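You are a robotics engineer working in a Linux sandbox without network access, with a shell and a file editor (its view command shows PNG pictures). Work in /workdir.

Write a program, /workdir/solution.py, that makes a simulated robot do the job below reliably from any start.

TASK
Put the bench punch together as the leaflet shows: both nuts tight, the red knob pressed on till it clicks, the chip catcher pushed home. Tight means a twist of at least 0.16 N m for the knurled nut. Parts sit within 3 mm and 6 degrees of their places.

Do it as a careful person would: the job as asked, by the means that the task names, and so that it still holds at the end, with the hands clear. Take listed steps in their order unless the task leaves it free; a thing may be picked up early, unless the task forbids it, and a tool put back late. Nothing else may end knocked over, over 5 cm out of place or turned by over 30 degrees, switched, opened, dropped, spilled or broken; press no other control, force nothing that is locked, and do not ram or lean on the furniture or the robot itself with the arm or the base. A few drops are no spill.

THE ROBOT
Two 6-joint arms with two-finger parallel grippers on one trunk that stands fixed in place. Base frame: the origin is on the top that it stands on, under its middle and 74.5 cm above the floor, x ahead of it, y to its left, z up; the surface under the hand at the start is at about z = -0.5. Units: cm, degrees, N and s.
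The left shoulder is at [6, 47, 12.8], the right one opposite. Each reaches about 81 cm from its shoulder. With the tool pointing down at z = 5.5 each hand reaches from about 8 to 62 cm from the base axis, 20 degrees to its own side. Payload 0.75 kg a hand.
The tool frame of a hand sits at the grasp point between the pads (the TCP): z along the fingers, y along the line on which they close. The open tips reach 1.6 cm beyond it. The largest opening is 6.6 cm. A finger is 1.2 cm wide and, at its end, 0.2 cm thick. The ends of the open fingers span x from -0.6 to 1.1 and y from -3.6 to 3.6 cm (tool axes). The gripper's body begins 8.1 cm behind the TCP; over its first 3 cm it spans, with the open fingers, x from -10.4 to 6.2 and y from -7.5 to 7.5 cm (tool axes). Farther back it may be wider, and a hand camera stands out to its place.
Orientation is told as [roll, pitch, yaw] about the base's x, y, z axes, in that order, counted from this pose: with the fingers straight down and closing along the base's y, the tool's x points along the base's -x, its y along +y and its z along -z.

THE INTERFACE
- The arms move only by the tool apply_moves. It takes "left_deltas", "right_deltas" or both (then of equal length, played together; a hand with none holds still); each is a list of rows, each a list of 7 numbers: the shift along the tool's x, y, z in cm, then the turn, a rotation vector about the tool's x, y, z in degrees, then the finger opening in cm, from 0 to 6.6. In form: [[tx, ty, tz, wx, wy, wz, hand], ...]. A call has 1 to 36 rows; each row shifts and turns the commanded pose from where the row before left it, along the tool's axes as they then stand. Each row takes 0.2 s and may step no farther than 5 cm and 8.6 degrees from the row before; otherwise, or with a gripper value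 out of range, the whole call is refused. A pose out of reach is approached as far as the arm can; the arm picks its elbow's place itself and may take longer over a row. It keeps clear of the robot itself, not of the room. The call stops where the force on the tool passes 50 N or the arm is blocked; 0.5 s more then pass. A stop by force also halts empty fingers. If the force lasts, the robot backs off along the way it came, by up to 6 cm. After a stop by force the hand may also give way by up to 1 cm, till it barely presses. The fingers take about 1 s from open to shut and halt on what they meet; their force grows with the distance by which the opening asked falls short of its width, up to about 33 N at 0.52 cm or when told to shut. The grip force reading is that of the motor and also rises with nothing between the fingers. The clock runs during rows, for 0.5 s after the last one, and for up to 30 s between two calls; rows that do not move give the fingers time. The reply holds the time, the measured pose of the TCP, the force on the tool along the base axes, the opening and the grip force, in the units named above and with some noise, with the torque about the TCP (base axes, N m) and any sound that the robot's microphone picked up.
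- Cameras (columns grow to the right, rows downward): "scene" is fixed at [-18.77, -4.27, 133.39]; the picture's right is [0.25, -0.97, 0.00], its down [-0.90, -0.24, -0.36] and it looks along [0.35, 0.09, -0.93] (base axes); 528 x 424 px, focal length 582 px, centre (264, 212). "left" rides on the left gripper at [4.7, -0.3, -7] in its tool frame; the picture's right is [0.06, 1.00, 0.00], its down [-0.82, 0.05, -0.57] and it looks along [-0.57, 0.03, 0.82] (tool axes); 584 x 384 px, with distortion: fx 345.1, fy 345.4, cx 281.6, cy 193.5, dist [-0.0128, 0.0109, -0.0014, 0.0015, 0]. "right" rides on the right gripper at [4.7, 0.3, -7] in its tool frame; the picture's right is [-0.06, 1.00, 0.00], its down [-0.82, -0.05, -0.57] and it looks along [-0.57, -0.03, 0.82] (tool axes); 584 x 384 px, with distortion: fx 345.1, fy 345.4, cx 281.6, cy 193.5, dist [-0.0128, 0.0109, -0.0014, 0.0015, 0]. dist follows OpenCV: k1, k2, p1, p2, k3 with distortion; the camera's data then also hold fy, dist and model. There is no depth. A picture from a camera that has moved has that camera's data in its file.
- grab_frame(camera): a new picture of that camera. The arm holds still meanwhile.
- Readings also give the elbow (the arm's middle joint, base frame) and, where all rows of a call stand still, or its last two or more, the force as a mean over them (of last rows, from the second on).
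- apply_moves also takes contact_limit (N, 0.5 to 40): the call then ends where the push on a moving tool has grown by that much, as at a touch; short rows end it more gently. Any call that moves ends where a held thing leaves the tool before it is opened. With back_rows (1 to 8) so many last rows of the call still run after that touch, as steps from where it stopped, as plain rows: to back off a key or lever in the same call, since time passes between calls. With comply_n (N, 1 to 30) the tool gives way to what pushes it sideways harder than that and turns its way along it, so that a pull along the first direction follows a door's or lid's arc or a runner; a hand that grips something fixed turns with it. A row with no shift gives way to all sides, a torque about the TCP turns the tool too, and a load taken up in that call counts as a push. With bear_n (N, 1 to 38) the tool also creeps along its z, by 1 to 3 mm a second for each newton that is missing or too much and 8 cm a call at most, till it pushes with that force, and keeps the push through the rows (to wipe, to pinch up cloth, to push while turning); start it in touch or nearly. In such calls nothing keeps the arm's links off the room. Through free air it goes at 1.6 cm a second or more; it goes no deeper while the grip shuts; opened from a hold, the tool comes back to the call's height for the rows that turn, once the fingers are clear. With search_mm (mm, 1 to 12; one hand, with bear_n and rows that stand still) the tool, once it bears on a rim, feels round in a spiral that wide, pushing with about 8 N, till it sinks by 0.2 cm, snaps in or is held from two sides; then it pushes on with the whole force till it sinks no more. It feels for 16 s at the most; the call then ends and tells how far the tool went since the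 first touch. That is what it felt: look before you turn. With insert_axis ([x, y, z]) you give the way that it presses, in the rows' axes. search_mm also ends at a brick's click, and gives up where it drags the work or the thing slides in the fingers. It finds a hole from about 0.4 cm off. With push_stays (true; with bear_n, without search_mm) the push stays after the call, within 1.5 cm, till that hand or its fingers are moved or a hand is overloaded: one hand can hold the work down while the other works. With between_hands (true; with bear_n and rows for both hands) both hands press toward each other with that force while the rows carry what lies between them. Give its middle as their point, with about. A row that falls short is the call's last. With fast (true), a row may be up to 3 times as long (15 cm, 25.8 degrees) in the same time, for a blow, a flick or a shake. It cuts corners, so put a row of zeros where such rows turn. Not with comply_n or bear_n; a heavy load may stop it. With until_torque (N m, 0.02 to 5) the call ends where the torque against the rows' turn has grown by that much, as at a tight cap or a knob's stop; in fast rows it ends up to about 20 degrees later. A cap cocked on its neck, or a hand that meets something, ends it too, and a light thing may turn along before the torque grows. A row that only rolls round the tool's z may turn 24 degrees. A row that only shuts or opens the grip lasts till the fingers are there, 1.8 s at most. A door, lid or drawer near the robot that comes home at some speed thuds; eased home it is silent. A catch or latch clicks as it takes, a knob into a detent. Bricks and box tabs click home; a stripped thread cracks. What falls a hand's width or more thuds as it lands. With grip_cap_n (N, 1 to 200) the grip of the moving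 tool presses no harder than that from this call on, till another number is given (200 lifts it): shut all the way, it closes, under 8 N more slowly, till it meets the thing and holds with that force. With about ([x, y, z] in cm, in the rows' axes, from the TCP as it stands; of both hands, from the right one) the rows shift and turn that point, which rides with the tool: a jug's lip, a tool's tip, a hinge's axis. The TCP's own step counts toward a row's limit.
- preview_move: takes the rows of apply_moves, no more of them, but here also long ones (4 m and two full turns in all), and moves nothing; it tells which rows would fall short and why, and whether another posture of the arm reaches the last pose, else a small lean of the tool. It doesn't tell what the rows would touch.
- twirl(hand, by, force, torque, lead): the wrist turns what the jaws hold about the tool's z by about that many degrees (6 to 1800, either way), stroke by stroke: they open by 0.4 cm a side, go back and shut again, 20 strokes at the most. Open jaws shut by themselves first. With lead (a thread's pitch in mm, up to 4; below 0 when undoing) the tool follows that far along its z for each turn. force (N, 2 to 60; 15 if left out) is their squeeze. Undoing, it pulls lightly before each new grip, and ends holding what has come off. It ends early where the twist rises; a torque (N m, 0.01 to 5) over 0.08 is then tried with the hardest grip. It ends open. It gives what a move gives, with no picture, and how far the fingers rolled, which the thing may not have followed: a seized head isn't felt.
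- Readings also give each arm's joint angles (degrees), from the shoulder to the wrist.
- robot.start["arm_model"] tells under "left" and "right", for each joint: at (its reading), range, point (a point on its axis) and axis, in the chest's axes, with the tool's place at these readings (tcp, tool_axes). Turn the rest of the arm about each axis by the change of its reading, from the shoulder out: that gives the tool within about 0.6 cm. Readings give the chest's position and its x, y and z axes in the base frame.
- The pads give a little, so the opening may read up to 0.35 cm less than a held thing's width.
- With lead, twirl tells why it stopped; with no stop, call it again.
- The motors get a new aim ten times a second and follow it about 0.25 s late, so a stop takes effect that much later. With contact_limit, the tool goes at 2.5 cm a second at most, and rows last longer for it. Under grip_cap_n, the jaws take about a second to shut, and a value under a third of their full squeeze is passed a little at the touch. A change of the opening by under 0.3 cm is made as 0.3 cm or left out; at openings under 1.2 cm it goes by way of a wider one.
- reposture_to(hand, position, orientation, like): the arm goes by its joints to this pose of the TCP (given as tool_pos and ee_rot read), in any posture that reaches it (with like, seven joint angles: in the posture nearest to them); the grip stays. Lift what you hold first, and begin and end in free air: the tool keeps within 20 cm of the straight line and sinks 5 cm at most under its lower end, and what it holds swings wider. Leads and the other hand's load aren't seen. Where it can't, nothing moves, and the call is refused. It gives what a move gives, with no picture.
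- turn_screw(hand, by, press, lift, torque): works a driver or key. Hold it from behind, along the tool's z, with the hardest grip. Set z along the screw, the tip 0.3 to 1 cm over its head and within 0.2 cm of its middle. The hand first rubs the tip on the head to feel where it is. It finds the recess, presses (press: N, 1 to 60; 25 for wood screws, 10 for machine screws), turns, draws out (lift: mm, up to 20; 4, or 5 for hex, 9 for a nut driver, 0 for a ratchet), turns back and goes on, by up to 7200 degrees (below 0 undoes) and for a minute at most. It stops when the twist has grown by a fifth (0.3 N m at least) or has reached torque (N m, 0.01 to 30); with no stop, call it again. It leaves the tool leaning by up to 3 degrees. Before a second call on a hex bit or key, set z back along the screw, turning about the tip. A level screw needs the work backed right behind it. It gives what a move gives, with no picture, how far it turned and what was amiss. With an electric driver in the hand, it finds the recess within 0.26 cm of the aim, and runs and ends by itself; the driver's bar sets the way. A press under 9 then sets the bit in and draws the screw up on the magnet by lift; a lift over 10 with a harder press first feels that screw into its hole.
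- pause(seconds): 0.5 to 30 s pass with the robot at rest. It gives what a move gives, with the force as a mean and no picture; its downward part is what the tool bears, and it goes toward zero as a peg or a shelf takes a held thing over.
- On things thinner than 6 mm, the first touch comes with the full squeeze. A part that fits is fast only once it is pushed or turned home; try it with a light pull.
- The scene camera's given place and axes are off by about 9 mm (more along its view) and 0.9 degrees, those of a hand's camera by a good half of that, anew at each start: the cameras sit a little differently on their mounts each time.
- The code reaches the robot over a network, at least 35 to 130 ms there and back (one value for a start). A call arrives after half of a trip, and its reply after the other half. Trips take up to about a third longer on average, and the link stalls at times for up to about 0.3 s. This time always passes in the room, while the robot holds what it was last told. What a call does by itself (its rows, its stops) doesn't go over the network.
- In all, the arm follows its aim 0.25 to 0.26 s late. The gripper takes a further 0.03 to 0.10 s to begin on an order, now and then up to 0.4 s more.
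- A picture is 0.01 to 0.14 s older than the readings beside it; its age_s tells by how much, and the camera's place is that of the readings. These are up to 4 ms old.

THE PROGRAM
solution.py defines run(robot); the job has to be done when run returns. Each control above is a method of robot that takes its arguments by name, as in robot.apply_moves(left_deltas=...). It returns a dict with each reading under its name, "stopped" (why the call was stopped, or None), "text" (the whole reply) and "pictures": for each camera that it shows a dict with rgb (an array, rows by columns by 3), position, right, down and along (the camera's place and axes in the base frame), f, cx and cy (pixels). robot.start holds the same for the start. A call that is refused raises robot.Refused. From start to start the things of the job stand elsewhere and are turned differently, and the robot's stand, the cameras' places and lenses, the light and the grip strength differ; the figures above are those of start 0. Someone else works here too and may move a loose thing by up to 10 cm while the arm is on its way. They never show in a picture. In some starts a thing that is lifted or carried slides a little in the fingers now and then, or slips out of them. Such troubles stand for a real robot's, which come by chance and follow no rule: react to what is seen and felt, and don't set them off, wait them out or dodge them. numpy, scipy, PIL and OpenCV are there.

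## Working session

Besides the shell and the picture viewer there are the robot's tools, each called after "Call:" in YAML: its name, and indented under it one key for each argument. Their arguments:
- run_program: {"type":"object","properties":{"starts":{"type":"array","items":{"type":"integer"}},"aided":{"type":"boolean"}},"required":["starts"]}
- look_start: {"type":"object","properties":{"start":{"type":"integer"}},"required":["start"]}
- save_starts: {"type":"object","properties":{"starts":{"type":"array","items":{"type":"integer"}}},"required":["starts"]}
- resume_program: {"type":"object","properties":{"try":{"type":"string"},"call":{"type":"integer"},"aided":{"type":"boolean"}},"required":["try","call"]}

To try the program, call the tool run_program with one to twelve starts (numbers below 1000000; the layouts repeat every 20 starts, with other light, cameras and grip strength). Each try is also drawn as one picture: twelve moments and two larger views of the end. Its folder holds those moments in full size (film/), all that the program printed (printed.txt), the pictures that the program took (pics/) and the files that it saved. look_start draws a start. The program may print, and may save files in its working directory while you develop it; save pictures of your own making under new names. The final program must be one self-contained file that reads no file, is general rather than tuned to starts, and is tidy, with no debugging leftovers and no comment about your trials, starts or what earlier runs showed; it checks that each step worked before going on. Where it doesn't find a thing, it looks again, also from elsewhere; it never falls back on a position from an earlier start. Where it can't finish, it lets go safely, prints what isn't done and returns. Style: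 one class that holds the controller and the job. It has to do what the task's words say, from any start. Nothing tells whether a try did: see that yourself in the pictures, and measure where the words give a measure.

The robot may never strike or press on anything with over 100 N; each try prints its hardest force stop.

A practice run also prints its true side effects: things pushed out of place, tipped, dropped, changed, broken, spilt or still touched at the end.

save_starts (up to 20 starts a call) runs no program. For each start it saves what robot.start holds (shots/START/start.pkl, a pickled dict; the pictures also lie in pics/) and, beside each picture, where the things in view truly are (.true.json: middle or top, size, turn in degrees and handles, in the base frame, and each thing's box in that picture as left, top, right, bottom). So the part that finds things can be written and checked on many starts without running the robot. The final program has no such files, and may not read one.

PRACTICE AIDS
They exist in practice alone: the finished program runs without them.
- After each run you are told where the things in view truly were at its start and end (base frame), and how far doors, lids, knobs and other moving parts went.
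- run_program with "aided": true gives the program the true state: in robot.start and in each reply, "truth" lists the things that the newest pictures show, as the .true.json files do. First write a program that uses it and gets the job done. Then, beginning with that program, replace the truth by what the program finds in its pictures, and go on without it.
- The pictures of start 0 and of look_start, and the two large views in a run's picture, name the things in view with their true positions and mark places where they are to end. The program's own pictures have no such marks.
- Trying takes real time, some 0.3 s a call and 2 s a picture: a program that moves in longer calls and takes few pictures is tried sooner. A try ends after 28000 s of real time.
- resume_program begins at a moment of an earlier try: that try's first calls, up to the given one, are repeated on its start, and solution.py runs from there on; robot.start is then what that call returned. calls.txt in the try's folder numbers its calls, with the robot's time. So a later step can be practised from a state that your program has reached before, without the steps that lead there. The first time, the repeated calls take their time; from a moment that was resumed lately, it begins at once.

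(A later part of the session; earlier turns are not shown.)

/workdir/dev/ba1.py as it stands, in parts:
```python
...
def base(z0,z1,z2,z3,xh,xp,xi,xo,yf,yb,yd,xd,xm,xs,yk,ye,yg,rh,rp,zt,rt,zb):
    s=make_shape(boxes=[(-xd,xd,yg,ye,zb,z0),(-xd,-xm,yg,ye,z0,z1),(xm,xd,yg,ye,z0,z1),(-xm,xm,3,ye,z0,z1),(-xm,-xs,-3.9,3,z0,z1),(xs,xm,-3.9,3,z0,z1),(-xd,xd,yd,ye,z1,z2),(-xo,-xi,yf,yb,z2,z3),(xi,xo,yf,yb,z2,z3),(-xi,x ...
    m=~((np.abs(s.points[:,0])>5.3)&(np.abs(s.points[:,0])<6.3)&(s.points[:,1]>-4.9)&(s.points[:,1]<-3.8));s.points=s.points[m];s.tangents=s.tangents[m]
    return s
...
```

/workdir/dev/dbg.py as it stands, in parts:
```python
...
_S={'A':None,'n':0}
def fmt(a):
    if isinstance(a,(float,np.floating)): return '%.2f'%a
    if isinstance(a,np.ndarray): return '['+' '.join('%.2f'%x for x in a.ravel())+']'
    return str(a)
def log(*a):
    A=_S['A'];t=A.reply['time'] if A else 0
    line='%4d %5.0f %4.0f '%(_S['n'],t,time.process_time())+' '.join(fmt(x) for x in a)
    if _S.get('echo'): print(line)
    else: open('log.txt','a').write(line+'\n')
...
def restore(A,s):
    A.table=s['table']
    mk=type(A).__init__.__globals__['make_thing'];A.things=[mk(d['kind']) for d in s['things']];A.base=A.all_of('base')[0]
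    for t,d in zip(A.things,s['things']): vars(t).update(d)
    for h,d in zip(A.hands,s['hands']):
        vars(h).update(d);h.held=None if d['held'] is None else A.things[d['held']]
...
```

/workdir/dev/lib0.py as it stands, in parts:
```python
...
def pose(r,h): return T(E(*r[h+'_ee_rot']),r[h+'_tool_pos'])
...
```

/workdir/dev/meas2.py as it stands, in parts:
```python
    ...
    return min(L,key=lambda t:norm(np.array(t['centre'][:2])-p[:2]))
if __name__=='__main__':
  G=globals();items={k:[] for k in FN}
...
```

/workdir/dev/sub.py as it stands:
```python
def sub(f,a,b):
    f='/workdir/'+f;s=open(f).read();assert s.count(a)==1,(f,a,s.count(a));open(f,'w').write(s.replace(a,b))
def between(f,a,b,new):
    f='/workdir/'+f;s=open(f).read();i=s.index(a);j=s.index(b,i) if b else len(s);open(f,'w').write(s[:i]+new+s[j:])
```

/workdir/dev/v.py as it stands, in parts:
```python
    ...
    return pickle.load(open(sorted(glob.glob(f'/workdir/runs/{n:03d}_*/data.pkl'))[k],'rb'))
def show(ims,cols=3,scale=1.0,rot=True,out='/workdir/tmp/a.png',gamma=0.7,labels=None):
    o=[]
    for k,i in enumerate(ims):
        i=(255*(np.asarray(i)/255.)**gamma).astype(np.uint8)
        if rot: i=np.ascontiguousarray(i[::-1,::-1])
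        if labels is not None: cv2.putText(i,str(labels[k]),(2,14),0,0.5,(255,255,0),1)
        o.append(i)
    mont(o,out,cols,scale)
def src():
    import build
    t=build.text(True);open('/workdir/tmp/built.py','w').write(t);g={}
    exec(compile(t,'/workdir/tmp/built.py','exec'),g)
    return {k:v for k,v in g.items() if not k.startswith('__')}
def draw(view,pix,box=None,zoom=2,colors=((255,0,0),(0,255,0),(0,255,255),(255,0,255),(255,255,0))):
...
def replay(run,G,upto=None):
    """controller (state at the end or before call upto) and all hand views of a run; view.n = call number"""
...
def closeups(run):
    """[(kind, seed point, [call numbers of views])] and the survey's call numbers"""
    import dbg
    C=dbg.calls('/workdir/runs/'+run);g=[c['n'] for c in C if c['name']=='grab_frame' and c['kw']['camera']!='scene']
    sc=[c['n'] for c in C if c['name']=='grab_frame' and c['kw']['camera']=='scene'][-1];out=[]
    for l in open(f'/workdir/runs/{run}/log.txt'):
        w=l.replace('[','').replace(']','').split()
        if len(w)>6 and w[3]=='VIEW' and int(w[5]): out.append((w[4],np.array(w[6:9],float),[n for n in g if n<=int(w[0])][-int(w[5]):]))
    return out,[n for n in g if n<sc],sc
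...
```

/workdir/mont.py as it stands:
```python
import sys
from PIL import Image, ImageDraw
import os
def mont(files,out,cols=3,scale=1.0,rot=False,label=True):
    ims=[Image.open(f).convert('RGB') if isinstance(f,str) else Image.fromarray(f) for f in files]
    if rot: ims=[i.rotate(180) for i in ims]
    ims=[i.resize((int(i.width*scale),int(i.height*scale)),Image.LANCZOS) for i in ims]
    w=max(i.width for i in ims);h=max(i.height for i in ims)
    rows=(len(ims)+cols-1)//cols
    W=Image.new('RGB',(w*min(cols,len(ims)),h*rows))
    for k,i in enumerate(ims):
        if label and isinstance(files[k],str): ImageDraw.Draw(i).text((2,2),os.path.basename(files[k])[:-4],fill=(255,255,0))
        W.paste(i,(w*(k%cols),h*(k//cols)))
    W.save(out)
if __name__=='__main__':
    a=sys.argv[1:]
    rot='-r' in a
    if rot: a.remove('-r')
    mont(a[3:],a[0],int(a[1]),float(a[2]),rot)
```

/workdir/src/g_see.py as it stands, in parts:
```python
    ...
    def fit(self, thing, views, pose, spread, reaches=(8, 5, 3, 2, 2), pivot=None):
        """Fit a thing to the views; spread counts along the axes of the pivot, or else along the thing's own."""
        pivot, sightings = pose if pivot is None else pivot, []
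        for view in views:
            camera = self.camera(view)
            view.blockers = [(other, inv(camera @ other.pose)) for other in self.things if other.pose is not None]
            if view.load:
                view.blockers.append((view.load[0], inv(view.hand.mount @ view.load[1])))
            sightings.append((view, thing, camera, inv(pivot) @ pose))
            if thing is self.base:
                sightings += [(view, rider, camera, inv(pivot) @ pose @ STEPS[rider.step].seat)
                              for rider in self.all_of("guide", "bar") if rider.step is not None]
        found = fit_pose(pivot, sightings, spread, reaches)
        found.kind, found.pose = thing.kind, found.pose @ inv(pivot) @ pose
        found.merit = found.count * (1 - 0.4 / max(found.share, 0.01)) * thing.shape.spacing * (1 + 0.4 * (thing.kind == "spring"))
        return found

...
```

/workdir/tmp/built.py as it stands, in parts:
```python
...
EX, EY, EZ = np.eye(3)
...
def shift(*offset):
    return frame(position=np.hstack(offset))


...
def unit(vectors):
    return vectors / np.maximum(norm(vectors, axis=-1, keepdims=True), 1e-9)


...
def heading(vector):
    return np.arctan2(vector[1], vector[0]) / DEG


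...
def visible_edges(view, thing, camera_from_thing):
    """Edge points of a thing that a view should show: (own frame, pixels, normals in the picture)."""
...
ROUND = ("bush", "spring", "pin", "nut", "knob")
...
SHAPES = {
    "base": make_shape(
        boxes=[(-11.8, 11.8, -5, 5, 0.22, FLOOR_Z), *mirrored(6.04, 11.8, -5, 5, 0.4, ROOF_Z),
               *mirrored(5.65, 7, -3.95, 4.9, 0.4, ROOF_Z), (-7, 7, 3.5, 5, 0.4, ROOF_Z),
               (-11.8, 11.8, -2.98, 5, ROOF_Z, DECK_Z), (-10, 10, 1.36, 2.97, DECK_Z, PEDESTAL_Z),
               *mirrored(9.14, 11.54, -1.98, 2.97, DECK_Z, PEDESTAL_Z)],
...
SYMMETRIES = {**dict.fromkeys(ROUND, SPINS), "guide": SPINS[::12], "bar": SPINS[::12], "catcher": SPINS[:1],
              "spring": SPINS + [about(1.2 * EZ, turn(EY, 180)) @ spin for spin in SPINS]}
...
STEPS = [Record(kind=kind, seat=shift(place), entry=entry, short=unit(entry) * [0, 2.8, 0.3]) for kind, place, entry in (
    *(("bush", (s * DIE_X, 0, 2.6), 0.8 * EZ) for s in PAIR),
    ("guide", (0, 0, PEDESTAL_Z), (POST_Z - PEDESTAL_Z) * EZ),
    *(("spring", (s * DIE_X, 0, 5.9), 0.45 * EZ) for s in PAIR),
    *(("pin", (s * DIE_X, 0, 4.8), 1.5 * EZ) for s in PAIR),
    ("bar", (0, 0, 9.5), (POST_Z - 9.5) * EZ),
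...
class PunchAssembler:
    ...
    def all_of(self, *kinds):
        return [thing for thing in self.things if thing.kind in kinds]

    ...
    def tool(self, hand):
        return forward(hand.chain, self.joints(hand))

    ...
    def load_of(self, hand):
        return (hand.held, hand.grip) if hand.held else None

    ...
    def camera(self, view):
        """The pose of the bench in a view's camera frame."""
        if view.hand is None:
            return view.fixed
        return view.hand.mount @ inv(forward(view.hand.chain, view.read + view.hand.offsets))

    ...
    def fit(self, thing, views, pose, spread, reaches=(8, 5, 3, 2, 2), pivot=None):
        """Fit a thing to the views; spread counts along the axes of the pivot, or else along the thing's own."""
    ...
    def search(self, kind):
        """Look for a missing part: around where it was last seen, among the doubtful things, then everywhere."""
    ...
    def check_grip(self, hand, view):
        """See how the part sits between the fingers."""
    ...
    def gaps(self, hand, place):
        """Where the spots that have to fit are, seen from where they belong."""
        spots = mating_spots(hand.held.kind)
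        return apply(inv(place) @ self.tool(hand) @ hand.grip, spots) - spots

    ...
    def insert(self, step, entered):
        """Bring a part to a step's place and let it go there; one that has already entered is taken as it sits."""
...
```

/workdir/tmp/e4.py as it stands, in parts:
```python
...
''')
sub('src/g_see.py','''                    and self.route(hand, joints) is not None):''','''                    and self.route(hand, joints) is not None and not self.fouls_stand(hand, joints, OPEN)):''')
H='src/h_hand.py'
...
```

```bash
cd /workdir && grep -n -B3 -A6 search_mm dev/x_aid.py | cut -c1-200 | head -50; grep -i -B2 -A2 -E "spiral|felt|first touch" runs/009_start13/log.txt runs/013_start33/log.txt | cut -d: -f2- | cut -c1-420 | head -30
```

```text
49-        for z in ((2.6,1.6) if part.kind=='pin' and not k else ())+(.9,.55,.25):
50-            A.glide(h,goal(z));rep(z)
51-        if len(o)>2:
52:            A.send(h,[h.aim]*3,bear_n=o[2],search_mm=4);rep('search');h.aim=h.read.copy()
53-            A.send(h,[h.aim]*2);rep('after')
54-        else:
55-            A.glide(h,goal(-.45),.3);rep('down')
56-        base=A.gauge(h);rep('seen');log('truth',truth(A,part.kind))
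57-        if k>=len(offs) and apply(now(),ends)[:,2].max()<entry-.25: break
58-    else: log('FAILED')
runs/009_start13/log.txt-  41    95    6     0.55 [0.24 0.14 0.35] [-0.09 0.45 0.12] [3.50 6.30 -2.20]
runs/009_start13/log.txt-  42    96    6     0.25 [0.33 0.05 0.28] [-0.17 -0.15 0.09] [4.70 6.70 -0.70]
  43    96    6   >> apply_moves stopped in row 3 (right hand): it sank and bears again, or is held from two sides; the commanded pose is now the measured one right joints allow a turn about the tool's z of: [110.0, -230.0] / the right tool went since the first touch: [-0.53, -0.05, -0.82] / stopped in row 3 (right hand): it sank and bears again, or is held from two sides; the commanded pose is now the measured one
runs/009_start13/log.txt-  43   108    6     search [-0.14 0.09 -0.79] [0.88 -1.83 -1.32] [1.60 3.00 3.30]
runs/009_start13/log.txt-  44   109    6     after [-0.14 0.10 -0.79] [0.88 -1.83 -1.32] [1.40 2.90 2.90]
--
runs/013_start33/log.txt- 116   259   58   hover 1 [-0.15 -0.01 0.21 -0.15 -0.01 0.21]
runs/013_start33/log.txt- 117   262   58   down [-0.08 0.08 -0.12 -0.08 0.08 -0.12]
 118   262   58   >> apply_moves None the right tool went since the first touch: [-0.11, -0.19, 0.01]
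runs/013_start33/log.txt- 119   279   58   in hand bush 0.97 61.77 True [-0.02 0.00 -0.02 0.21 0.87 -0.00]
runs/013_start33/log.txt- 119   279   59   base 0.83 144.49 True [-0.03 -0.02 0.04 0.26 -0.05 0.01]
```

```bash
cd /workdir/dev && cat > t_seen.py <<'E'
"""collect gauge pictures with known geometry: part in its hole (lateral gap 0) or on the rim (height = entry)"""
from v import *
import dbg,re
G=src();globals().update(G)
def events(run):
    out=[];kind=None;L=open(f'/workdir/runs/{run}/log.txt').read().split('\n');miss=0
    for l in L:
        w=l.split()
        if len(w)>5 and w[3:5]==['in','hand']: kind=w[5]
        if len(w)>4 and w[3]=='seen':
            g=np.array(re.search(r'\[(.*?)\]',l)[1].split(),float).reshape(-1,3)
            inn=g[:,2].max()<(-0.05 if kind=='spring' else -0.2 if kind=='nut' else -0.4)
            miss=0 if inn else miss+1
            if miss<3: out.append((int(w[0]),kind,inn))
    return out
def cases(runs):
    for run in runs:
        A,V,C=replay(run,G);dbg._S['echo']=False;byn={c['n']:c for c in C}
        for n,kind,inn in events(run):
            def reset():
                dbg.restore(A,pickle.loads(byn[n]['state']))
            reset();v=V[n];h=v.hand;pose=A.tool(h)@h.grip
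            step=min((s for s in STEPS if s.kind==kind),key=lambda s:norm((A.base.pose@s.seat-pose)[:3,3]))
            goal=A.base.pose@step.seat
            yield Record(run=run,n=n,kind=kind,inn=inn,A=A,v=v,h=h,step=step,reset=reset,seat=inv(A.base.pose)@min(goal@SYMMETRIES[kind],key=lambda p:norm(p-pose)))
if __name__=='__main__':
    import os;os.chdir('/workdir/tmp')
    R={}
    for c in cases(sys.argv[1:]):
        A,h,v=c.A,c.h,c.v;A.check_grip(h,v);v.load=A.load_of(h);o=[]
        for sp in ([.15,.15,.06,.3,.3,.5],[.15,.15,.02,.1,.1,.5],[.15,.15,.005,.03,.03,.5],[.05,.05,.02,.1,.1,.15],[.001]*6):
            f=A.fit(A.base,[v],A.base.pose,sp);g=A.gaps(h,f.pose@c.seat)
            if c.kind=='pin': pass
            o.append(norm(g[:,:2],axis=1).mean() if c.inn else g[:,2].max()-norm(c.step.entry))
        R.setdefault((c.kind,c.inn),[]).append(o)
    for k,o in sorted(R.items()): print(k,len(o),'mean',dbg.fmt(np.mean(o,0)),'rms',dbg.fmt(np.sqrt(np.mean(np.square(o),0))))
E
python3 t_seen.py 030_start{0,1,7,9} 031_start{42,43,44,45}
```

```text
('bar', np.False_) 1 mean [0.19 0.19 0.19 0.19 0.19] rms [0.19 0.19 0.19 0.19 0.19]
('bar', np.True_) 6 mean [0.36 0.36 0.36 0.36 0.37] rms [0.38 0.38 0.38 0.40 0.40]
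('bush', np.False_) 7 mean [-0.06 -0.07 -0.07 -0.07 -0.07] rms [0.23 0.24 0.24 0.24 0.24]
('bush', np.True_) 16 mean [0.51 0.51 0.51 0.51 0.51] rms [0.66 0.65 0.65 0.65 0.65]
('guide', np.False_) 3 mean [0.42 0.42 0.42 0.42 0.42] rms [0.60 0.60 0.60 0.60 0.60]
('guide', np.True_) 8 mean [0.18 0.18 0.18 0.16 0.16] rms [0.22 0.22 0.22 0.21 0.21]
('knob', np.False_) 2 mean [0.03 0.07 0.08 0.07 0.08] rms [0.05 0.08 0.09 0.07 0.09]
('knob', np.True_) 4 mean [0.22 0.20 0.19 0.19 0.20] rms [0.22 0.23 0.22 0.20 0.21]
('nut', np.True_) 10 mean [0.13 0.11 0.11 0.11 0.10] rms [0.17 0.16 0.16 0.16 0.13]
('pin', np.False_) 9 mean [0.13 0.10 0.11 0.11 0.11] rms [0.14 0.12 0.13 0.13 0.13]
('pin', np.True_) 13 mean [0.14 0.14 0.14 0.13 0.16] rms [0.16 0.15 0.15 0.15 0.18]
('spring', np.False_) 13 mean [0.15 0.20 0.20 0.20 0.20] rms [0.21 0.25 0.25 0.25 0.25]
('spring', np.True_) 10 mean [0.32 0.34 0.32 0.32 0.34] rms [0.45 0.45 0.44 0.45 0.47]
```

```bash
cd /workdir/dev && python3 - <<'E'
from t_seen import *
import os;os.chdir('/workdir/tmp')
for c in cases(['031_start44']):
    A,h,v=c.A,c.h,c.v;g0=A.gaps(h,A.base.pose@c.seat);A.check_grip(h,v);v.load=A.load_of(h)
    f=A.fit(A.base,[v],A.base.pose,[.15,.15,.06,.3,.3,.5]);print(c.n,c.kind,c.inn,dbg.fmt(g0),dbg.fmt(A.gaps(h,f.pose@c.seat)),f.share,dbg.fmt(v.read-h.read))
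E
grep seen /workdir/runs/031_start44/log.txt | cut -c1-70 | head -6
```

```text
86 bush False [-0.05 -0.27 0.79] [-0.13 -0.16 0.87] 0.71083647 [0.03 -0.01 0.01 -0.05 -0.02 0.03]
94 bush False [-0.08 -0.43 0.80] [0.34 -1.21 0.20] 0.76097363 [0.01 -0.03 0.05 -0.01 -0.15 -0.03]
101 bush True [-0.03 -0.08 0.28] [0.37 -0.85 -0.34] 0.7005005 [0.02 -0.05 0.08 -0.01 -0.10 0.02]
129 bush True [-0.00 -0.02 0.04] [-0.10 -0.96 -0.48] 0.6491921 [0.02 -0.06 0.07 0.01 -0.10 -0.01]
160 guide True [-0.06 0.03 6.64 -0.06 0.04 6.49] [0.40 -0.04 6.23 0.35 0.11 7.69] 1.0 [-0.01 -0.02 0.10 -0.00 -0.07 -0.07]
243 spring False [0.10 -0.12 0.48] [0.09 -0.11 0.49] 0.7945823 [-0.00 0.03 -0.07 -0.00 -0.00 -0.08]
250 spring True [0.01 -0.06 0.13] [-0.02 -0.07 0.15] 0.7487411 [0.03 -0.01 0.05 -0.03 -0.06 0.00]
279 spring True [0.01 -0.12 0.06] [-0.12 -0.02 0.11] 0.80616283 [0.02 0.04 -0.02 -0.06 -0.05 0.00]
313 pin False [-0.08 -0.42 1.54] [-0.01 -0.54 1.61] 0.6542401 [0.02 0.05 -0.05 -0.05 0.01 0.02]
321 pin True [0.07 -0.11 0.67] [-0.03 -0.16 0.71] 0.759302 [0.03 -0.01 0.04 -0.05 -0.05 -0.02]
355 pin False [0.04 -0.34 1.51] [-0.03 -0.33 1.64] 0.6566026 [0.05 0.01 -0.01 -0.07 -0.05 0.03]
362 pin False [0.02 -0.25 1.51] [0.02 -0.25 1.59] 0.6786551 [0.03 -0.08 0.14 -0.04 -0.14 -0.01]
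419 pin True [-0.23 -0.08 0.46] [-0.20 -0.09 0.55] 0.7597302 [-0.04 0.01 -0.03 0.05 0.00 -0.13]
449 bar True [0.07 -0.01 1.82 0.07 -0.01 1.84] [0.31 -0.03 1.93 0.31 -0.10 2.22] 0.9583333 [0.01 -0.02 0.04 -0.05 -0.00 0.04]
482 nut True [0.03 0.09 0.81] [0.07 0.05 0.86] 0.8529971 [0.01 0.02 0.02 -0.01 -0.03 -0.03]
613 nut True [0.02 -0.03 0.66] [0.06 -0.05 0.72] 0.67926264 [-0.00 -0.06 0.09 -0.05 -0.15 0.03]
758 knob False [-0.23 0.11 1.02] [-0.18 0.08 0.96] 0.77672464 [0.01 -0.09 0.20 -0.00 -0.11 -0.00]
765 knob False [-0.06 0.09 0.98] [-0.03 -0.00 0.89] 0.7782985 [0.05 -0.07 0.10 -0.08 0.03 0.05]
794 knob True [0.08 -0.02 0.26] [0.19 -0.09 0.24] 0.79115057 [0.04 -0.05 0.09 -0.07 0.03 0.03]
  86   189   65   seen [-0.06 -0.30 -0.02] TRUE [-4.07 -0.26 4.30]t1 y
  94   204   65   seen [-0.08 -0.42 0.01] TRUE [-4.13 -0.39 4.30]t1 y1
 101   216   65   seen [-0.06 -0.08 -0.53] TRUE [-4.05 -0.04 3.80]t0 y
 129   276   71   seen [-0.09 -0.04 -0.78] TRUE [-4.05 -0.06 3.50]t0 y
 160   348   74   seen [0.04 0.04 -0.90 0.04 0.08 -0.82] TRUE [0.00 0.
 243   491   87   seen [0.08 -0.11 0.07] TRUE [-3.92 -0.12 7.60]t1 y-2
```

```bash
cd /workdir/dev && sed -i 's/reset();v=V\[n\];h=v.hand;/reset();v=V[n];h=v.hand;v.load=A.load_of(h);/' t_seen.py && python3 t_seen.py 030_start{0,1,7,9} 031_start{42,43,44,45}
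```

```text
('bar', np.False_) 1 mean [0.06 0.06 0.06 0.06 0.06] rms [0.06 0.06 0.06 0.06 0.06]
('bar', np.True_) 6 mean [0.10 0.10 0.09 0.11 0.12] rms [0.11 0.10 0.10 0.11 0.13]
('bush', np.False_) 7 mean [-0.01 -0.02 -0.02 -0.02 -0.02] rms [0.05 0.05 0.06 0.05 0.06]
('bush', np.True_) 16 mean [0.09 0.09 0.09 0.08 0.08] rms [0.10 0.10 0.10 0.09 0.09]
('guide', np.False_) 3 mean [0.11 0.11 0.12 0.11 0.12] rms [0.12 0.12 0.12 0.12 0.12]
('guide', np.True_) 8 mean [0.08 0.08 0.08 0.07 0.07] rms [0.10 0.09 0.10 0.08 0.07]
('knob', np.False_) 2 mean [0.03 0.08 0.09 0.07 0.09] rms [0.04 0.08 0.09 0.07 0.09]
('knob', np.True_) 4 mean [0.11 0.11 0.10 0.09 0.10] rms [0.13 0.11 0.11 0.09 0.11]
('nut', np.True_) 10 mean [0.09 0.08 0.08 0.08 0.07] rms [0.10 0.08 0.08 0.08 0.08]
('pin', np.False_) 9 mean [0.13 0.11 0.11 0.11 0.11] rms [0.14 0.12 0.13 0.13 0.13]
('pin', np.True_) 13 mean [0.11 0.09 0.09 0.09 0.10] rms [0.12 0.11 0.12 0.11 0.12]
('spring', np.False_) 13 mean [0.20 0.25 0.25 0.24 0.25] rms [0.21 0.27 0.27 0.27 0.27]
('spring', np.True_) 10 mean [0.13 0.17 0.16 0.13 0.14] rms [0.13 0.18 0.16 0.14 0.14]
```

```bash
cd /workdir/dev && python3 - <<'E'
from t_seen import *
import os;os.chdir('/workdir/tmp')
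R={}
for c in cases('030_start0 030_start1 030_start7 030_start9 031_start42 031_start43 031_start44 031_start45'.split()):
    A,h,v=c.A,c.h,c.v
    if not c.inn: continue
    A.check_grip(h,v);v.load=A.load_of(h)
    f=A.fit(A.base,[v],A.base.pose,[.15,.15,.06,.3,.3,.5]);P=f.pose@c.seat;g=A.gaps(h,P).mean(0)
    x=unit(A.tool(h)[:3,0]*[1,1,0]);w=P[:3,:3]@(g*[1,1,0]);ax=(A.tool(h)@h.grip)[:3,2]
    R.setdefault(c.kind,[]).append([w@x,w@np.cross(x,EZ),h.grip[1,3],np.degrees(ax@x),np.degrees(ax@np.cross(x,EZ)),g[2]])
    if c.kind in('spring','pin'): print(c.run[4:],c.n,c.kind,dbg.fmt(np.array(R[c.kind][-1])),dbg.fmt(h.grip[:3,3]),'%.0f'%(heading(x)-heading(P[:,0])))
for k,o in R.items(): print(k,len(o),dbg.fmt(np.mean(o,0)),dbg.fmt(np.std(o,0)))
E
grep -h "confirm" /workdir/runs/03[01]*/log.txt | sed -E 's/[][]//g' | awk '$6>0.6 && $8<0.3 {n[$5]++; z[$5]+=$11} END{for(k in n) print k,n[k],z[k]/n[k]}'
```

```text
start0 420 pin [0.13 0.05 0.16 -0.29 0.17 0.62] [1.81 0.16 5.02] -180
start0 454 pin [0.03 0.02 0.11 -0.75 0.75 0.80] [1.06 0.11 5.25] -180
start1 376 pin [-0.00 -0.08 0.02 -0.52 -0.11 0.70] [0.14 0.02 5.30] -180
start1 411 pin [-0.03 0.25 0.01 -1.18 -0.62 0.66] [0.23 0.01 5.24] -181
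start7 423 pin [-0.01 -0.08 0.00 0.16 -0.08 0.79] [1.37 0.00 5.03] -180
start7 456 pin [-0.02 -0.07 0.12 -0.45 0.38 0.51] [0.36 0.12 5.26] -180
start9 325 pin [-0.07 0.13 -0.00 -0.34 -0.00 0.58] [0.37 -0.00 5.21] -179
start43 354 spring [0.01 -0.14 -0.00 0.90 -0.83 0.38] [0.34 -0.00 2.36] -90
start43 413 spring [0.03 -0.10 0.00 0.56 -0.38 0.39] [0.37 0.00 2.32] -90
start43 508 spring [-0.03 -0.15 -0.02 -0.39 -0.21 0.26] [0.35 -0.02 2.38] -90
start43 561 spring [-0.06 -0.14 -0.05 0.28 0.28 0.26] [0.32 -0.05 2.14] -90
start43 597 spring [-0.04 -0.12 -0.04 -0.31 -0.53 0.22] [0.32 -0.04 2.16] -90
start43 628 spring [-0.15 0.10 -0.01 -0.56 0.40 0.11] [0.32 -0.01 2.38] -105
start43 668 pin [-0.02 -0.08 -0.02 -0.88 0.11 0.79] [0.37 -0.02 5.39] -90
start43 716 pin [0.11 0.08 0.02 -0.63 0.76 0.58] [0.40 0.02 5.23] -105
start44 250 spring [-0.06 0.00 0.01 0.42 0.03 0.16] [0.31 0.01 2.07] -285
start44 279 spring [-0.02 -0.13 0.03 0.15 0.39 0.11] [0.30 0.03 2.32] -270
start44 321 pin [-0.01 -0.01 0.05 -0.18 -0.07 0.72] [0.42 0.05 5.12] -285
start44 419 pin [0.01 -0.20 -0.00 -0.84 0.41 0.54] [0.76 -0.00 5.32] -271
start45 253 spring [-0.09 -0.06 -0.03 -1.69 -0.37 0.05] [0.29 -0.03 2.47] 60
start45 460 spring [-0.09 -0.12 0.01 0.01 0.33 0.18] [0.39 0.01 2.42] 76
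start45 493 pin [0.03 -0.06 -0.06 -0.60 0.16 0.72] [0.29 -0.06 5.32] 60
start45 555 pin [0.05 -0.06 0.06 -0.71 0.42 0.77] [0.54 0.06 5.29] 75
bush 16 [-0.02 -0.01 0.02 -0.07 0.07 0.09] [0.06 0.07 0.02 0.39 0.23 0.09]
guide 8 [0.02 0.01 -0.03 0.13 0.49 6.69] [0.07 0.04 0.03 0.51 0.56 0.12]
pin 13 [0.01 -0.01 0.04 -0.55 0.18 0.67] [0.05 0.11 0.06 0.33 0.36 0.10]
bar 6 [-0.06 -0.02 -0.04 -0.09 0.12 1.72] [0.07 0.05 0.01 0.20 0.31 0.08]
nut 10 [-0.04 0.01 -0.00 0.00 0.13 0.79] [0.07 0.06 0.02 0.21 0.37 0.07]
knob 4 [-0.03 0.06 -0.03 -0.04 -0.06 0.15] [0.06 0.09 0.02 0.24 0.25 0.03]
spring 10 [-0.05 -0.08 -0.01 -0.06 -0.09 0.21] [0.05 0.08 0.02 0.69 0.41 0.11]
guide 7 0.0742857
catcher 4 -0.02
nut 8 0.0475
bush 16 0.00875
pin 13 0.00384615
knob 3 -0.00333333
spring 24 0.0754167
bar 6 0.04
```

```bash
cd /workdir/dev && cat > t_seen2.py <<'E'
from t_seen import *
import os,copy;os.chdir('/workdir/tmp')
R={};ims=[]
def dense(shape,xs,r,k):
    s=copy.copy(shape);m=np.min([norm(s.points[:,:2]-[x,0],axis=1) for x in xs],0)<r
    s.points=np.vstack([s.points]+[s.points[m]]*k);s.tangents=np.vstack([s.tangents]+[s.tangents[m]]*k);return s
for c in cases('030_start0 030_start1 030_start7 030_start9 031_start42 031_start43 031_start44 031_start45'.split()):
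    A,h,v=c.A,c.h,c.v
    if not c.inn or c.kind not in('spring','pin','bush'): continue
    L=[l.split() for l in open(f'/workdir/runs/{c.run}/log.txt')]
    h0=[int(w[0]) for w in L if w[3:5]==['hover','0'] and int(w[0])<c.n][-1];n0=[int(w[0]) for w in L if w[3:5]==['in','hand'] and int(w[0])<h0][-1]
    A.check_grip(h,v);part=A.tool(h)@h.grip;x=unit(A.tool(h)[:3,0]*[1,1,0]);ax=np.array([x,np.cross(x,EZ)])
    o=[*ax@(part-A.fit(A.base,[v],A.base.pose,[.15,.15,.06,.3,.3,.5]).pose@c.seat)[:3,3]]
    A2,V,C=replay(c.run,G,n0);dbg._S['echo']=False;v0=V[n0];v0.load=A2.load_of(v0.hand)
    for k in (0,3,10):
        A2.base.shape=dense(SHAPES['base'],(-4,4),.9,k);g=A2.all_of('guide')[0];g.shape=dense(SHAPES['guide'],(-4,4),.6,k)
        f=A2.fit(A2.base,[v0],A2.base.pose,[.15,.15,.06,.3,.3,.5]);o+=[*ax@(part-f.pose@c.seat)[:3,3]]
        if k==0 and c.kind!='bush' and n0 not in [i[0] for i in ims]:
            ims.append((n0,draw(v0,[visible_edges(v0,t,A2.camera(v0)@f.pose@inv(A2.base.pose)@t.pose)[1] for t in A2.things if t is A2.base or t.step is not None],None,1)))
    R.setdefault(c.kind,[]).append(o)
    if c.kind!='bush': print(c.run[4:],n0,c.n,c.kind,dbg.fmt(np.array(o)))
for k,o in R.items(): print(k,len(o),dbg.fmt(np.mean(o,0)),dbg.fmt(np.sqrt(np.mean(np.square(o),0))))
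ims=ims[3::2][:9];show([i[1] for i in ims],3,0.8,labels=[i[0] for i in ims])
E
python3 t_seen2.py
```

```text
start0 408 420 pin [0.13 0.05 0.12 0.08 0.12 0.08 0.12 0.08]
start0 442 454 pin [0.03 0.01 0.01 0.02 0.01 0.02 0.01 0.02]
start1 365 376 pin [-0.01 -0.08 -0.03 -0.02 -0.03 -0.02 -0.03 -0.02]
start1 399 411 pin [-0.04 0.24 -0.04 0.14 -0.04 0.14 -0.04 0.14]
start7 404 423 pin [-0.01 -0.07 0.03 0.02 0.03 0.02 0.03 0.02]
start7 445 456 pin [-0.02 -0.07 -0.01 -0.02 -0.01 -0.02 -0.01 -0.02]
start9 313 325 pin [-0.08 0.13 -0.13 0.12 -0.13 0.12 -0.13 0.12]
start43 333 354 spring [0.01 -0.14 -0.09 -0.00 -0.10 -0.05 -0.10 -0.05]
start43 333 413 spring [0.02 -0.10 -0.09 0.06 -0.10 0.01 -0.10 0.01]
start43 445 508 spring [-0.03 -0.15 -0.13 -0.06 -0.13 -0.07 -0.13 -0.07]
start43 554 561 spring [-0.06 -0.14 -0.24 0.06 -0.25 0.08 -0.24 0.09]
start43 554 597 spring [-0.04 -0.12 -0.22 0.09 -0.23 0.11 -0.22 0.12]
start43 622 628 spring [-0.15 0.10 -0.08 0.01 -0.09 0.01 -0.09 0.03]
start43 650 668 pin [-0.02 -0.09 -0.06 -0.08 -0.06 -0.08 -0.06 -0.08]
start43 691 716 pin [0.10 0.08 0.11 0.08 0.11 0.08 0.11 0.08]
start44 237 250 spring [-0.06 0.00 -0.08 0.00 -0.08 -0.01 -0.09 -0.01]
start44 273 279 spring [-0.02 -0.13 -0.11 -0.03 -0.11 -0.03 -0.11 -0.03]
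start44 301 321 pin [-0.02 -0.00 -0.05 0.02 -0.05 0.02 -0.05 0.02]
start44 344 419 pin [0.01 -0.20 0.02 -0.20 0.02 -0.20 0.02 -0.20]
start45 246 253 spring [-0.09 -0.06 -0.18 0.04 -0.18 0.05 -0.18 0.06]
start45 389 460 spring [-0.09 -0.12 -0.10 -0.11 -0.10 -0.11 -0.10 -0.11]
start45 482 493 pin [0.02 -0.06 0.01 -0.06 0.01 -0.06 0.01 -0.06]
start45 516 555 pin [0.04 -0.05 0.01 -0.01 0.01 -0.01 0.01 -0.01]
bush 16 [-0.02 -0.01 -0.01 0.00 -0.01 -0.00 -0.01 -0.00] [0.07 0.07 0.07 0.06 0.07 0.06 0.07 0.06]
pin 13 [0.01 -0.01 -0.00 0.01 -0.00 0.01 -0.00 0.01] [0.05 0.11 0.06 0.09 0.06 0.09 0.06 0.09]
spring 10 [-0.05 -0.09 -0.13 0.01 -0.14 0.00 -0.14 0.00] [0.07 0.11 0.14 0.06 0.15 0.06 0.15 0.07]
```

View /workdir/tmp/a.png

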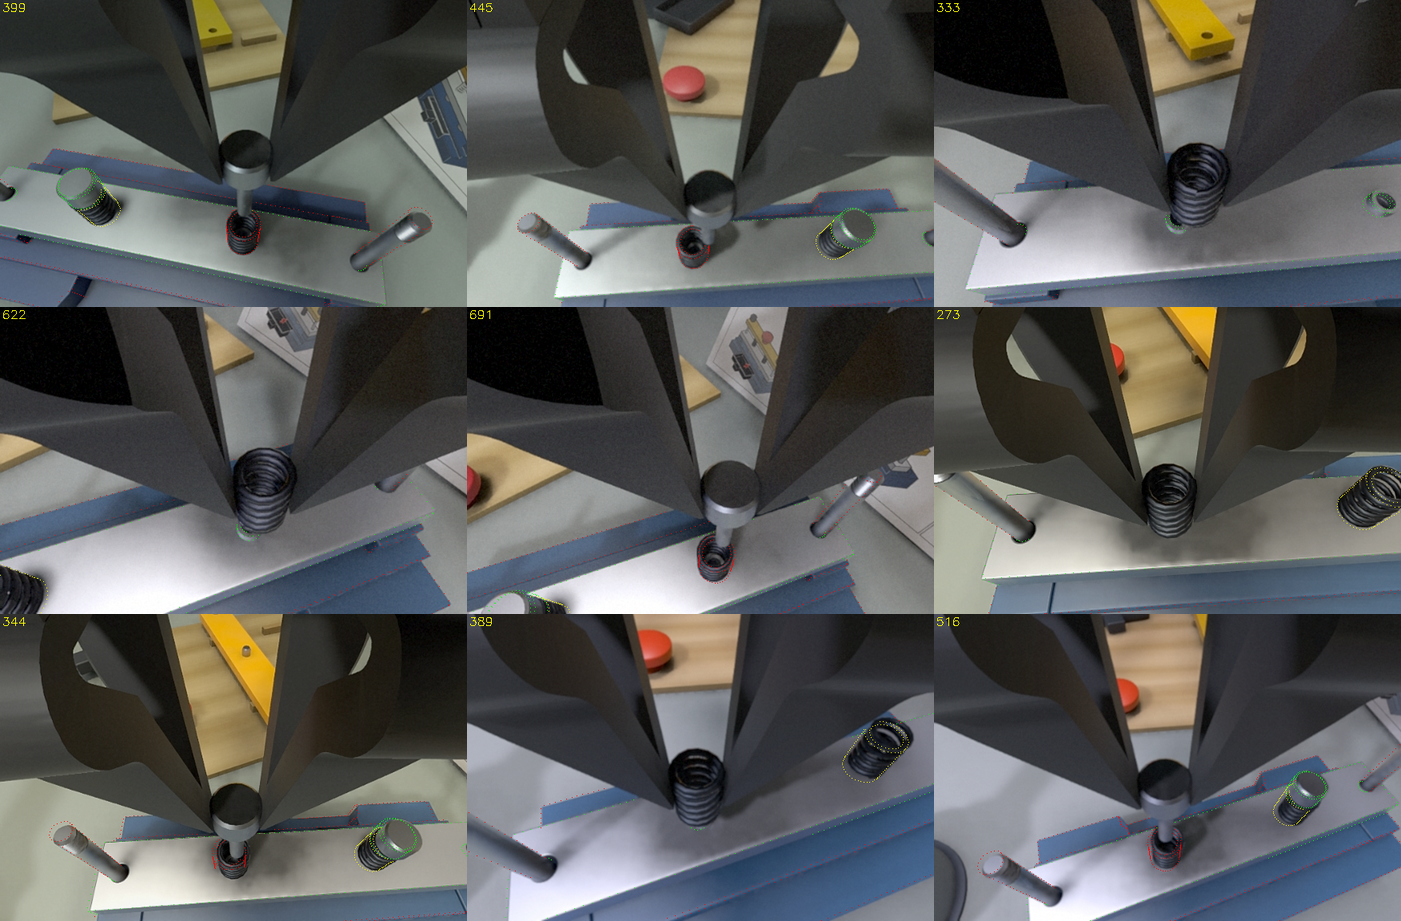

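```bash
cd /workdir && cat > tmp/e.py <<'E'
import sys;sys.path.insert(0,'/workdir/dev')
from sub import *
sub('src/g_see.py','''for rider in self.all_of("guide", "bar") if rider.step is not None]''','''for rider in self.all_of(*self.RID) if rider.step is not None]''')
E
python3 tmp/e.py; cd dev; cat > t_seen3.py <<'E'
from t_seen import *
import os,copy,time;os.chdir('/workdir/tmp')
R={};ims=[];SP=[.15,.15,.06,.3,.3,.5];SP2=[.15,.15,.15,.3,.3,.5]
def est(A,v,rid,multi,sp):
    A.RID=rid;n=[0*EZ]+([s*d for d in (EX,EY,EZ) for s in(-.25,.25)] if multi else [])
    return max((A.fit(A.base,[v],A.base.pose@shift(d),sp,(8,5,3,2,2) if not d.any() else (4,3,2,2)) for d in n),key=lambda f:f.merit)
F=('guide','bar');AL=F+ROUND
VAR=[(F,0,SP),(AL,0,SP),(AL,1,SP),(AL,1,SP2)]
if len(sys.argv)>1:
    STEPS[2].seat[2,3]=4.56
    for i in(3,4): STEPS[i].seat[2,3]=5.97
done=set()
for c in cases('030_start0 030_start1 030_start7 030_start9 031_start42 031_start43 031_start44 031_start45'.split()):
    A,h,v=c.A,c.h,c.v
    if not c.inn: continue
    L=[l.split() for l in open(f'/workdir/runs/{c.run}/log.txt')]
    h0=[int(w[0]) for w in L if w[3:5]==['hover','0'] and int(w[0])<c.n][-1];n0=[int(w[0]) for w in L if w[3:5]==['in','hand'] and int(w[0])<h0][-1]
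    if (c.run,n0) in done: continue
    done.add((c.run,n0))
    A.check_grip(h,v);v.load=A.load_of(h);part=A.tool(h)@h.grip;x=unit(A.tool(h)[:3,0]*[1,1,0]);ax=np.array([x,np.cross(x,EZ)])
    A2,V,C=replay(c.run,G,n0);dbg._S['echo']=False;v0=V[n0];v0.load=A2.load_of(v0.hand)
    for nm,a,w in(('seen',A,v),('hover',A2,v0)):
        R.setdefault((c.kind,nm),[]).append([[*ax@(part-f.pose@c.seat)[:3,3],f.share] for f in [est(a,w,*p) for p in VAR]])
for k,o in R.items(): o=np.array(o);print(k,len(o),'mean x',dbg.fmt(o[...,0].mean(0)),'rms x',dbg.fmt(np.sqrt((o[...,0]**2).mean(0))),'y',dbg.fmt(np.sqrt((o[...,1]**2).mean(0))),'sh',dbg.fmt(o[...,2].mean(0)))
E
python3 t_seen3.py > ../tmp/o1.txt & python3 t_seen3.py z > ../tmp/o2.txt; wait; cat ../tmp/o1.txt; echo; grep -v -E "bush|guide" ../tmp/o2.txt
```

```text
('bush', 'seen') 16 mean x [-0.02 -0.02 -0.02 -0.02] rms x [0.07 0.07 0.07 0.08] y [0.07 0.05 0.05 0.08] sh [0.70 0.70 0.70 0.71]
('bush', 'hover') 16 mean x [-0.01 -0.01 -0.02 -0.02] rms x [0.07 0.07 0.07 0.07] y [0.06 0.06 0.06 0.06] sh [0.75 0.74 0.74 0.74]
('guide', 'seen') 8 mean x [0.02 0.02 0.05 0.03] rms x [0.08 0.08 0.14 0.12] y [0.04 0.04 0.04 0.04] sh [0.91 0.91 0.96 0.96]
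('guide', 'hover') 8 mean x [0.02 0.02 0.01 0.02] rms x [0.06 0.06 0.06 0.11] y [0.03 0.03 0.03 0.05] sh [0.98 0.98 0.98 0.98]
('pin', 'seen') 13 mean x [0.01 0.02 0.02 0.00] rms x [0.05 0.08 0.09 0.07] y [0.11 0.08 0.09 0.08] sh [0.72 0.66 0.67 0.67]
('pin', 'hover') 13 mean x [-0.00 -0.01 -0.02 -0.01] rms x [0.06 0.07 0.05 0.06] y [0.09 0.07 0.07 0.07] sh [0.69 0.65 0.67 0.67]
('bar', 'seen') 6 mean x [-0.06 -0.06 0.01 -0.04] rms x [0.09 0.09 0.15 0.18] y [0.05 0.05 0.05 0.05] sh [0.99 0.99 1.00 1.00]
('bar', 'hover') 6 mean x [-0.04 -0.04 -0.06 -0.05] rms x [0.08 0.08 0.12 0.11] y [0.06 0.06 0.06 0.05] sh [0.94 0.94 0.95 0.93]
('nut', 'seen') 10 mean x [-0.03 -0.03 -0.04 -0.04] rms x [0.08 0.08 0.07 0.07] y [0.05 0.05 0.04 0.05] sh [0.75 0.75 0.76 0.76]
('nut', 'hover') 10 mean x [-0.05 -0.05 -0.04 -0.03] rms x [0.08 0.08 0.09 0.10] y [0.04 0.04 0.06 0.07] sh [0.70 0.70 0.73 0.74]
('knob', 'seen') 4 mean x [-0.03 -0.03 -0.04 -0.07] rms x [0.06 0.06 0.07 0.08] y [0.11 0.10 0.09 0.13] sh [0.78 0.77 0.78 0.77]
('knob', 'hover') 4 mean x [-0.04 -0.06 -0.11 -0.08] rms x [0.11 0.13 0.15 0.15] y [0.03 0.06 0.08 0.07] sh [0.73 0.70 0.71 0.73]
('spring', 'seen') 8 mean x [-0.06 -0.06 -0.06 -0.06] rms x [0.08 0.07 0.07 0.07] y [0.12 0.10 0.10 0.10] sh [0.68 0.66 0.69 0.69]
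('spring', 'hover') 8 mean x [-0.13 -0.13 -0.10 -0.09] rms x [0.14 0.14 0.10 0.10] y [0.05 0.05 0.06 0.06] sh [0.64 0.63 0.67 0.68]

('pin', 'seen') 13 mean x [0.00 0.00 0.01 0.00] rms x [0.06 0.07 0.07 0.07] y [0.10 0.08 0.08 0.08] sh [0.73 0.67 0.68 0.68]
('pin', 'hover') 13 mean x [-0.01 -0.02 -0.03 -0.03] rms x [0.07 0.07 0.05 0.05] y [0.09 0.06 0.06 0.06] sh [0.71 0.67 0.69 0.69]
('bar', 'seen') 6 mean x [-0.06 -0.06 0.01 -0.04] rms x [0.09 0.09 0.15 0.18] y [0.05 0.05 0.05 0.05] sh [0.99 0.99 1.00 1.00]
('bar', 'hover') 6 mean x [-0.04 -0.04 -0.06 -0.05] rms x [0.08 0.08 0.12 0.11] y [0.06 0.06 0.06 0.05] sh [0.94 0.94 0.95 0.93]
('nut', 'seen') 10 mean x [-0.04 -0.04 -0.04 -0.04] rms x [0.08 0.08 0.07 0.07] y [0.05 0.05 0.06 0.06] sh [0.76 0.76 0.76 0.76]
('nut', 'hover') 10 mean x [-0.04 -0.04 -0.03 -0.03] rms x [0.08 0.08 0.10 0.08] y [0.04 0.04 0.06 0.04] sh [0.73 0.73 0.75 0.76]
('knob', 'seen') 4 mean x [-0.03 -0.03 -0.01 -0.04] rms x [0.07 0.07 0.11 0.11] y [0.12 0.11 0.17 0.16] sh [0.72 0.71 0.73 0.72]
('knob', 'hover') 4 mean x [-0.05 -0.06 -0.08 -0.08] rms x [0.12 0.13 0.16 0.15] y [0.03 0.05 0.08 0.07] sh [0.72 0.69 0.70 0.71]
('spring', 'seen') 8 mean x [-0.06 -0.07 -0.07 -0.07] rms x [0.08 0.08 0.08 0.09] y [0.11 0.10 0.10 0.10] sh [0.69 0.67 0.67 0.68]
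('spring', 'hover') 8 mean x [-0.12 -0.13 -0.10 -0.11] rms x [0.13 0.13 0.11 0.11] y [0.06 0.04 0.06 0.05] sh [0.66 0.63 0.66 0.67]
```

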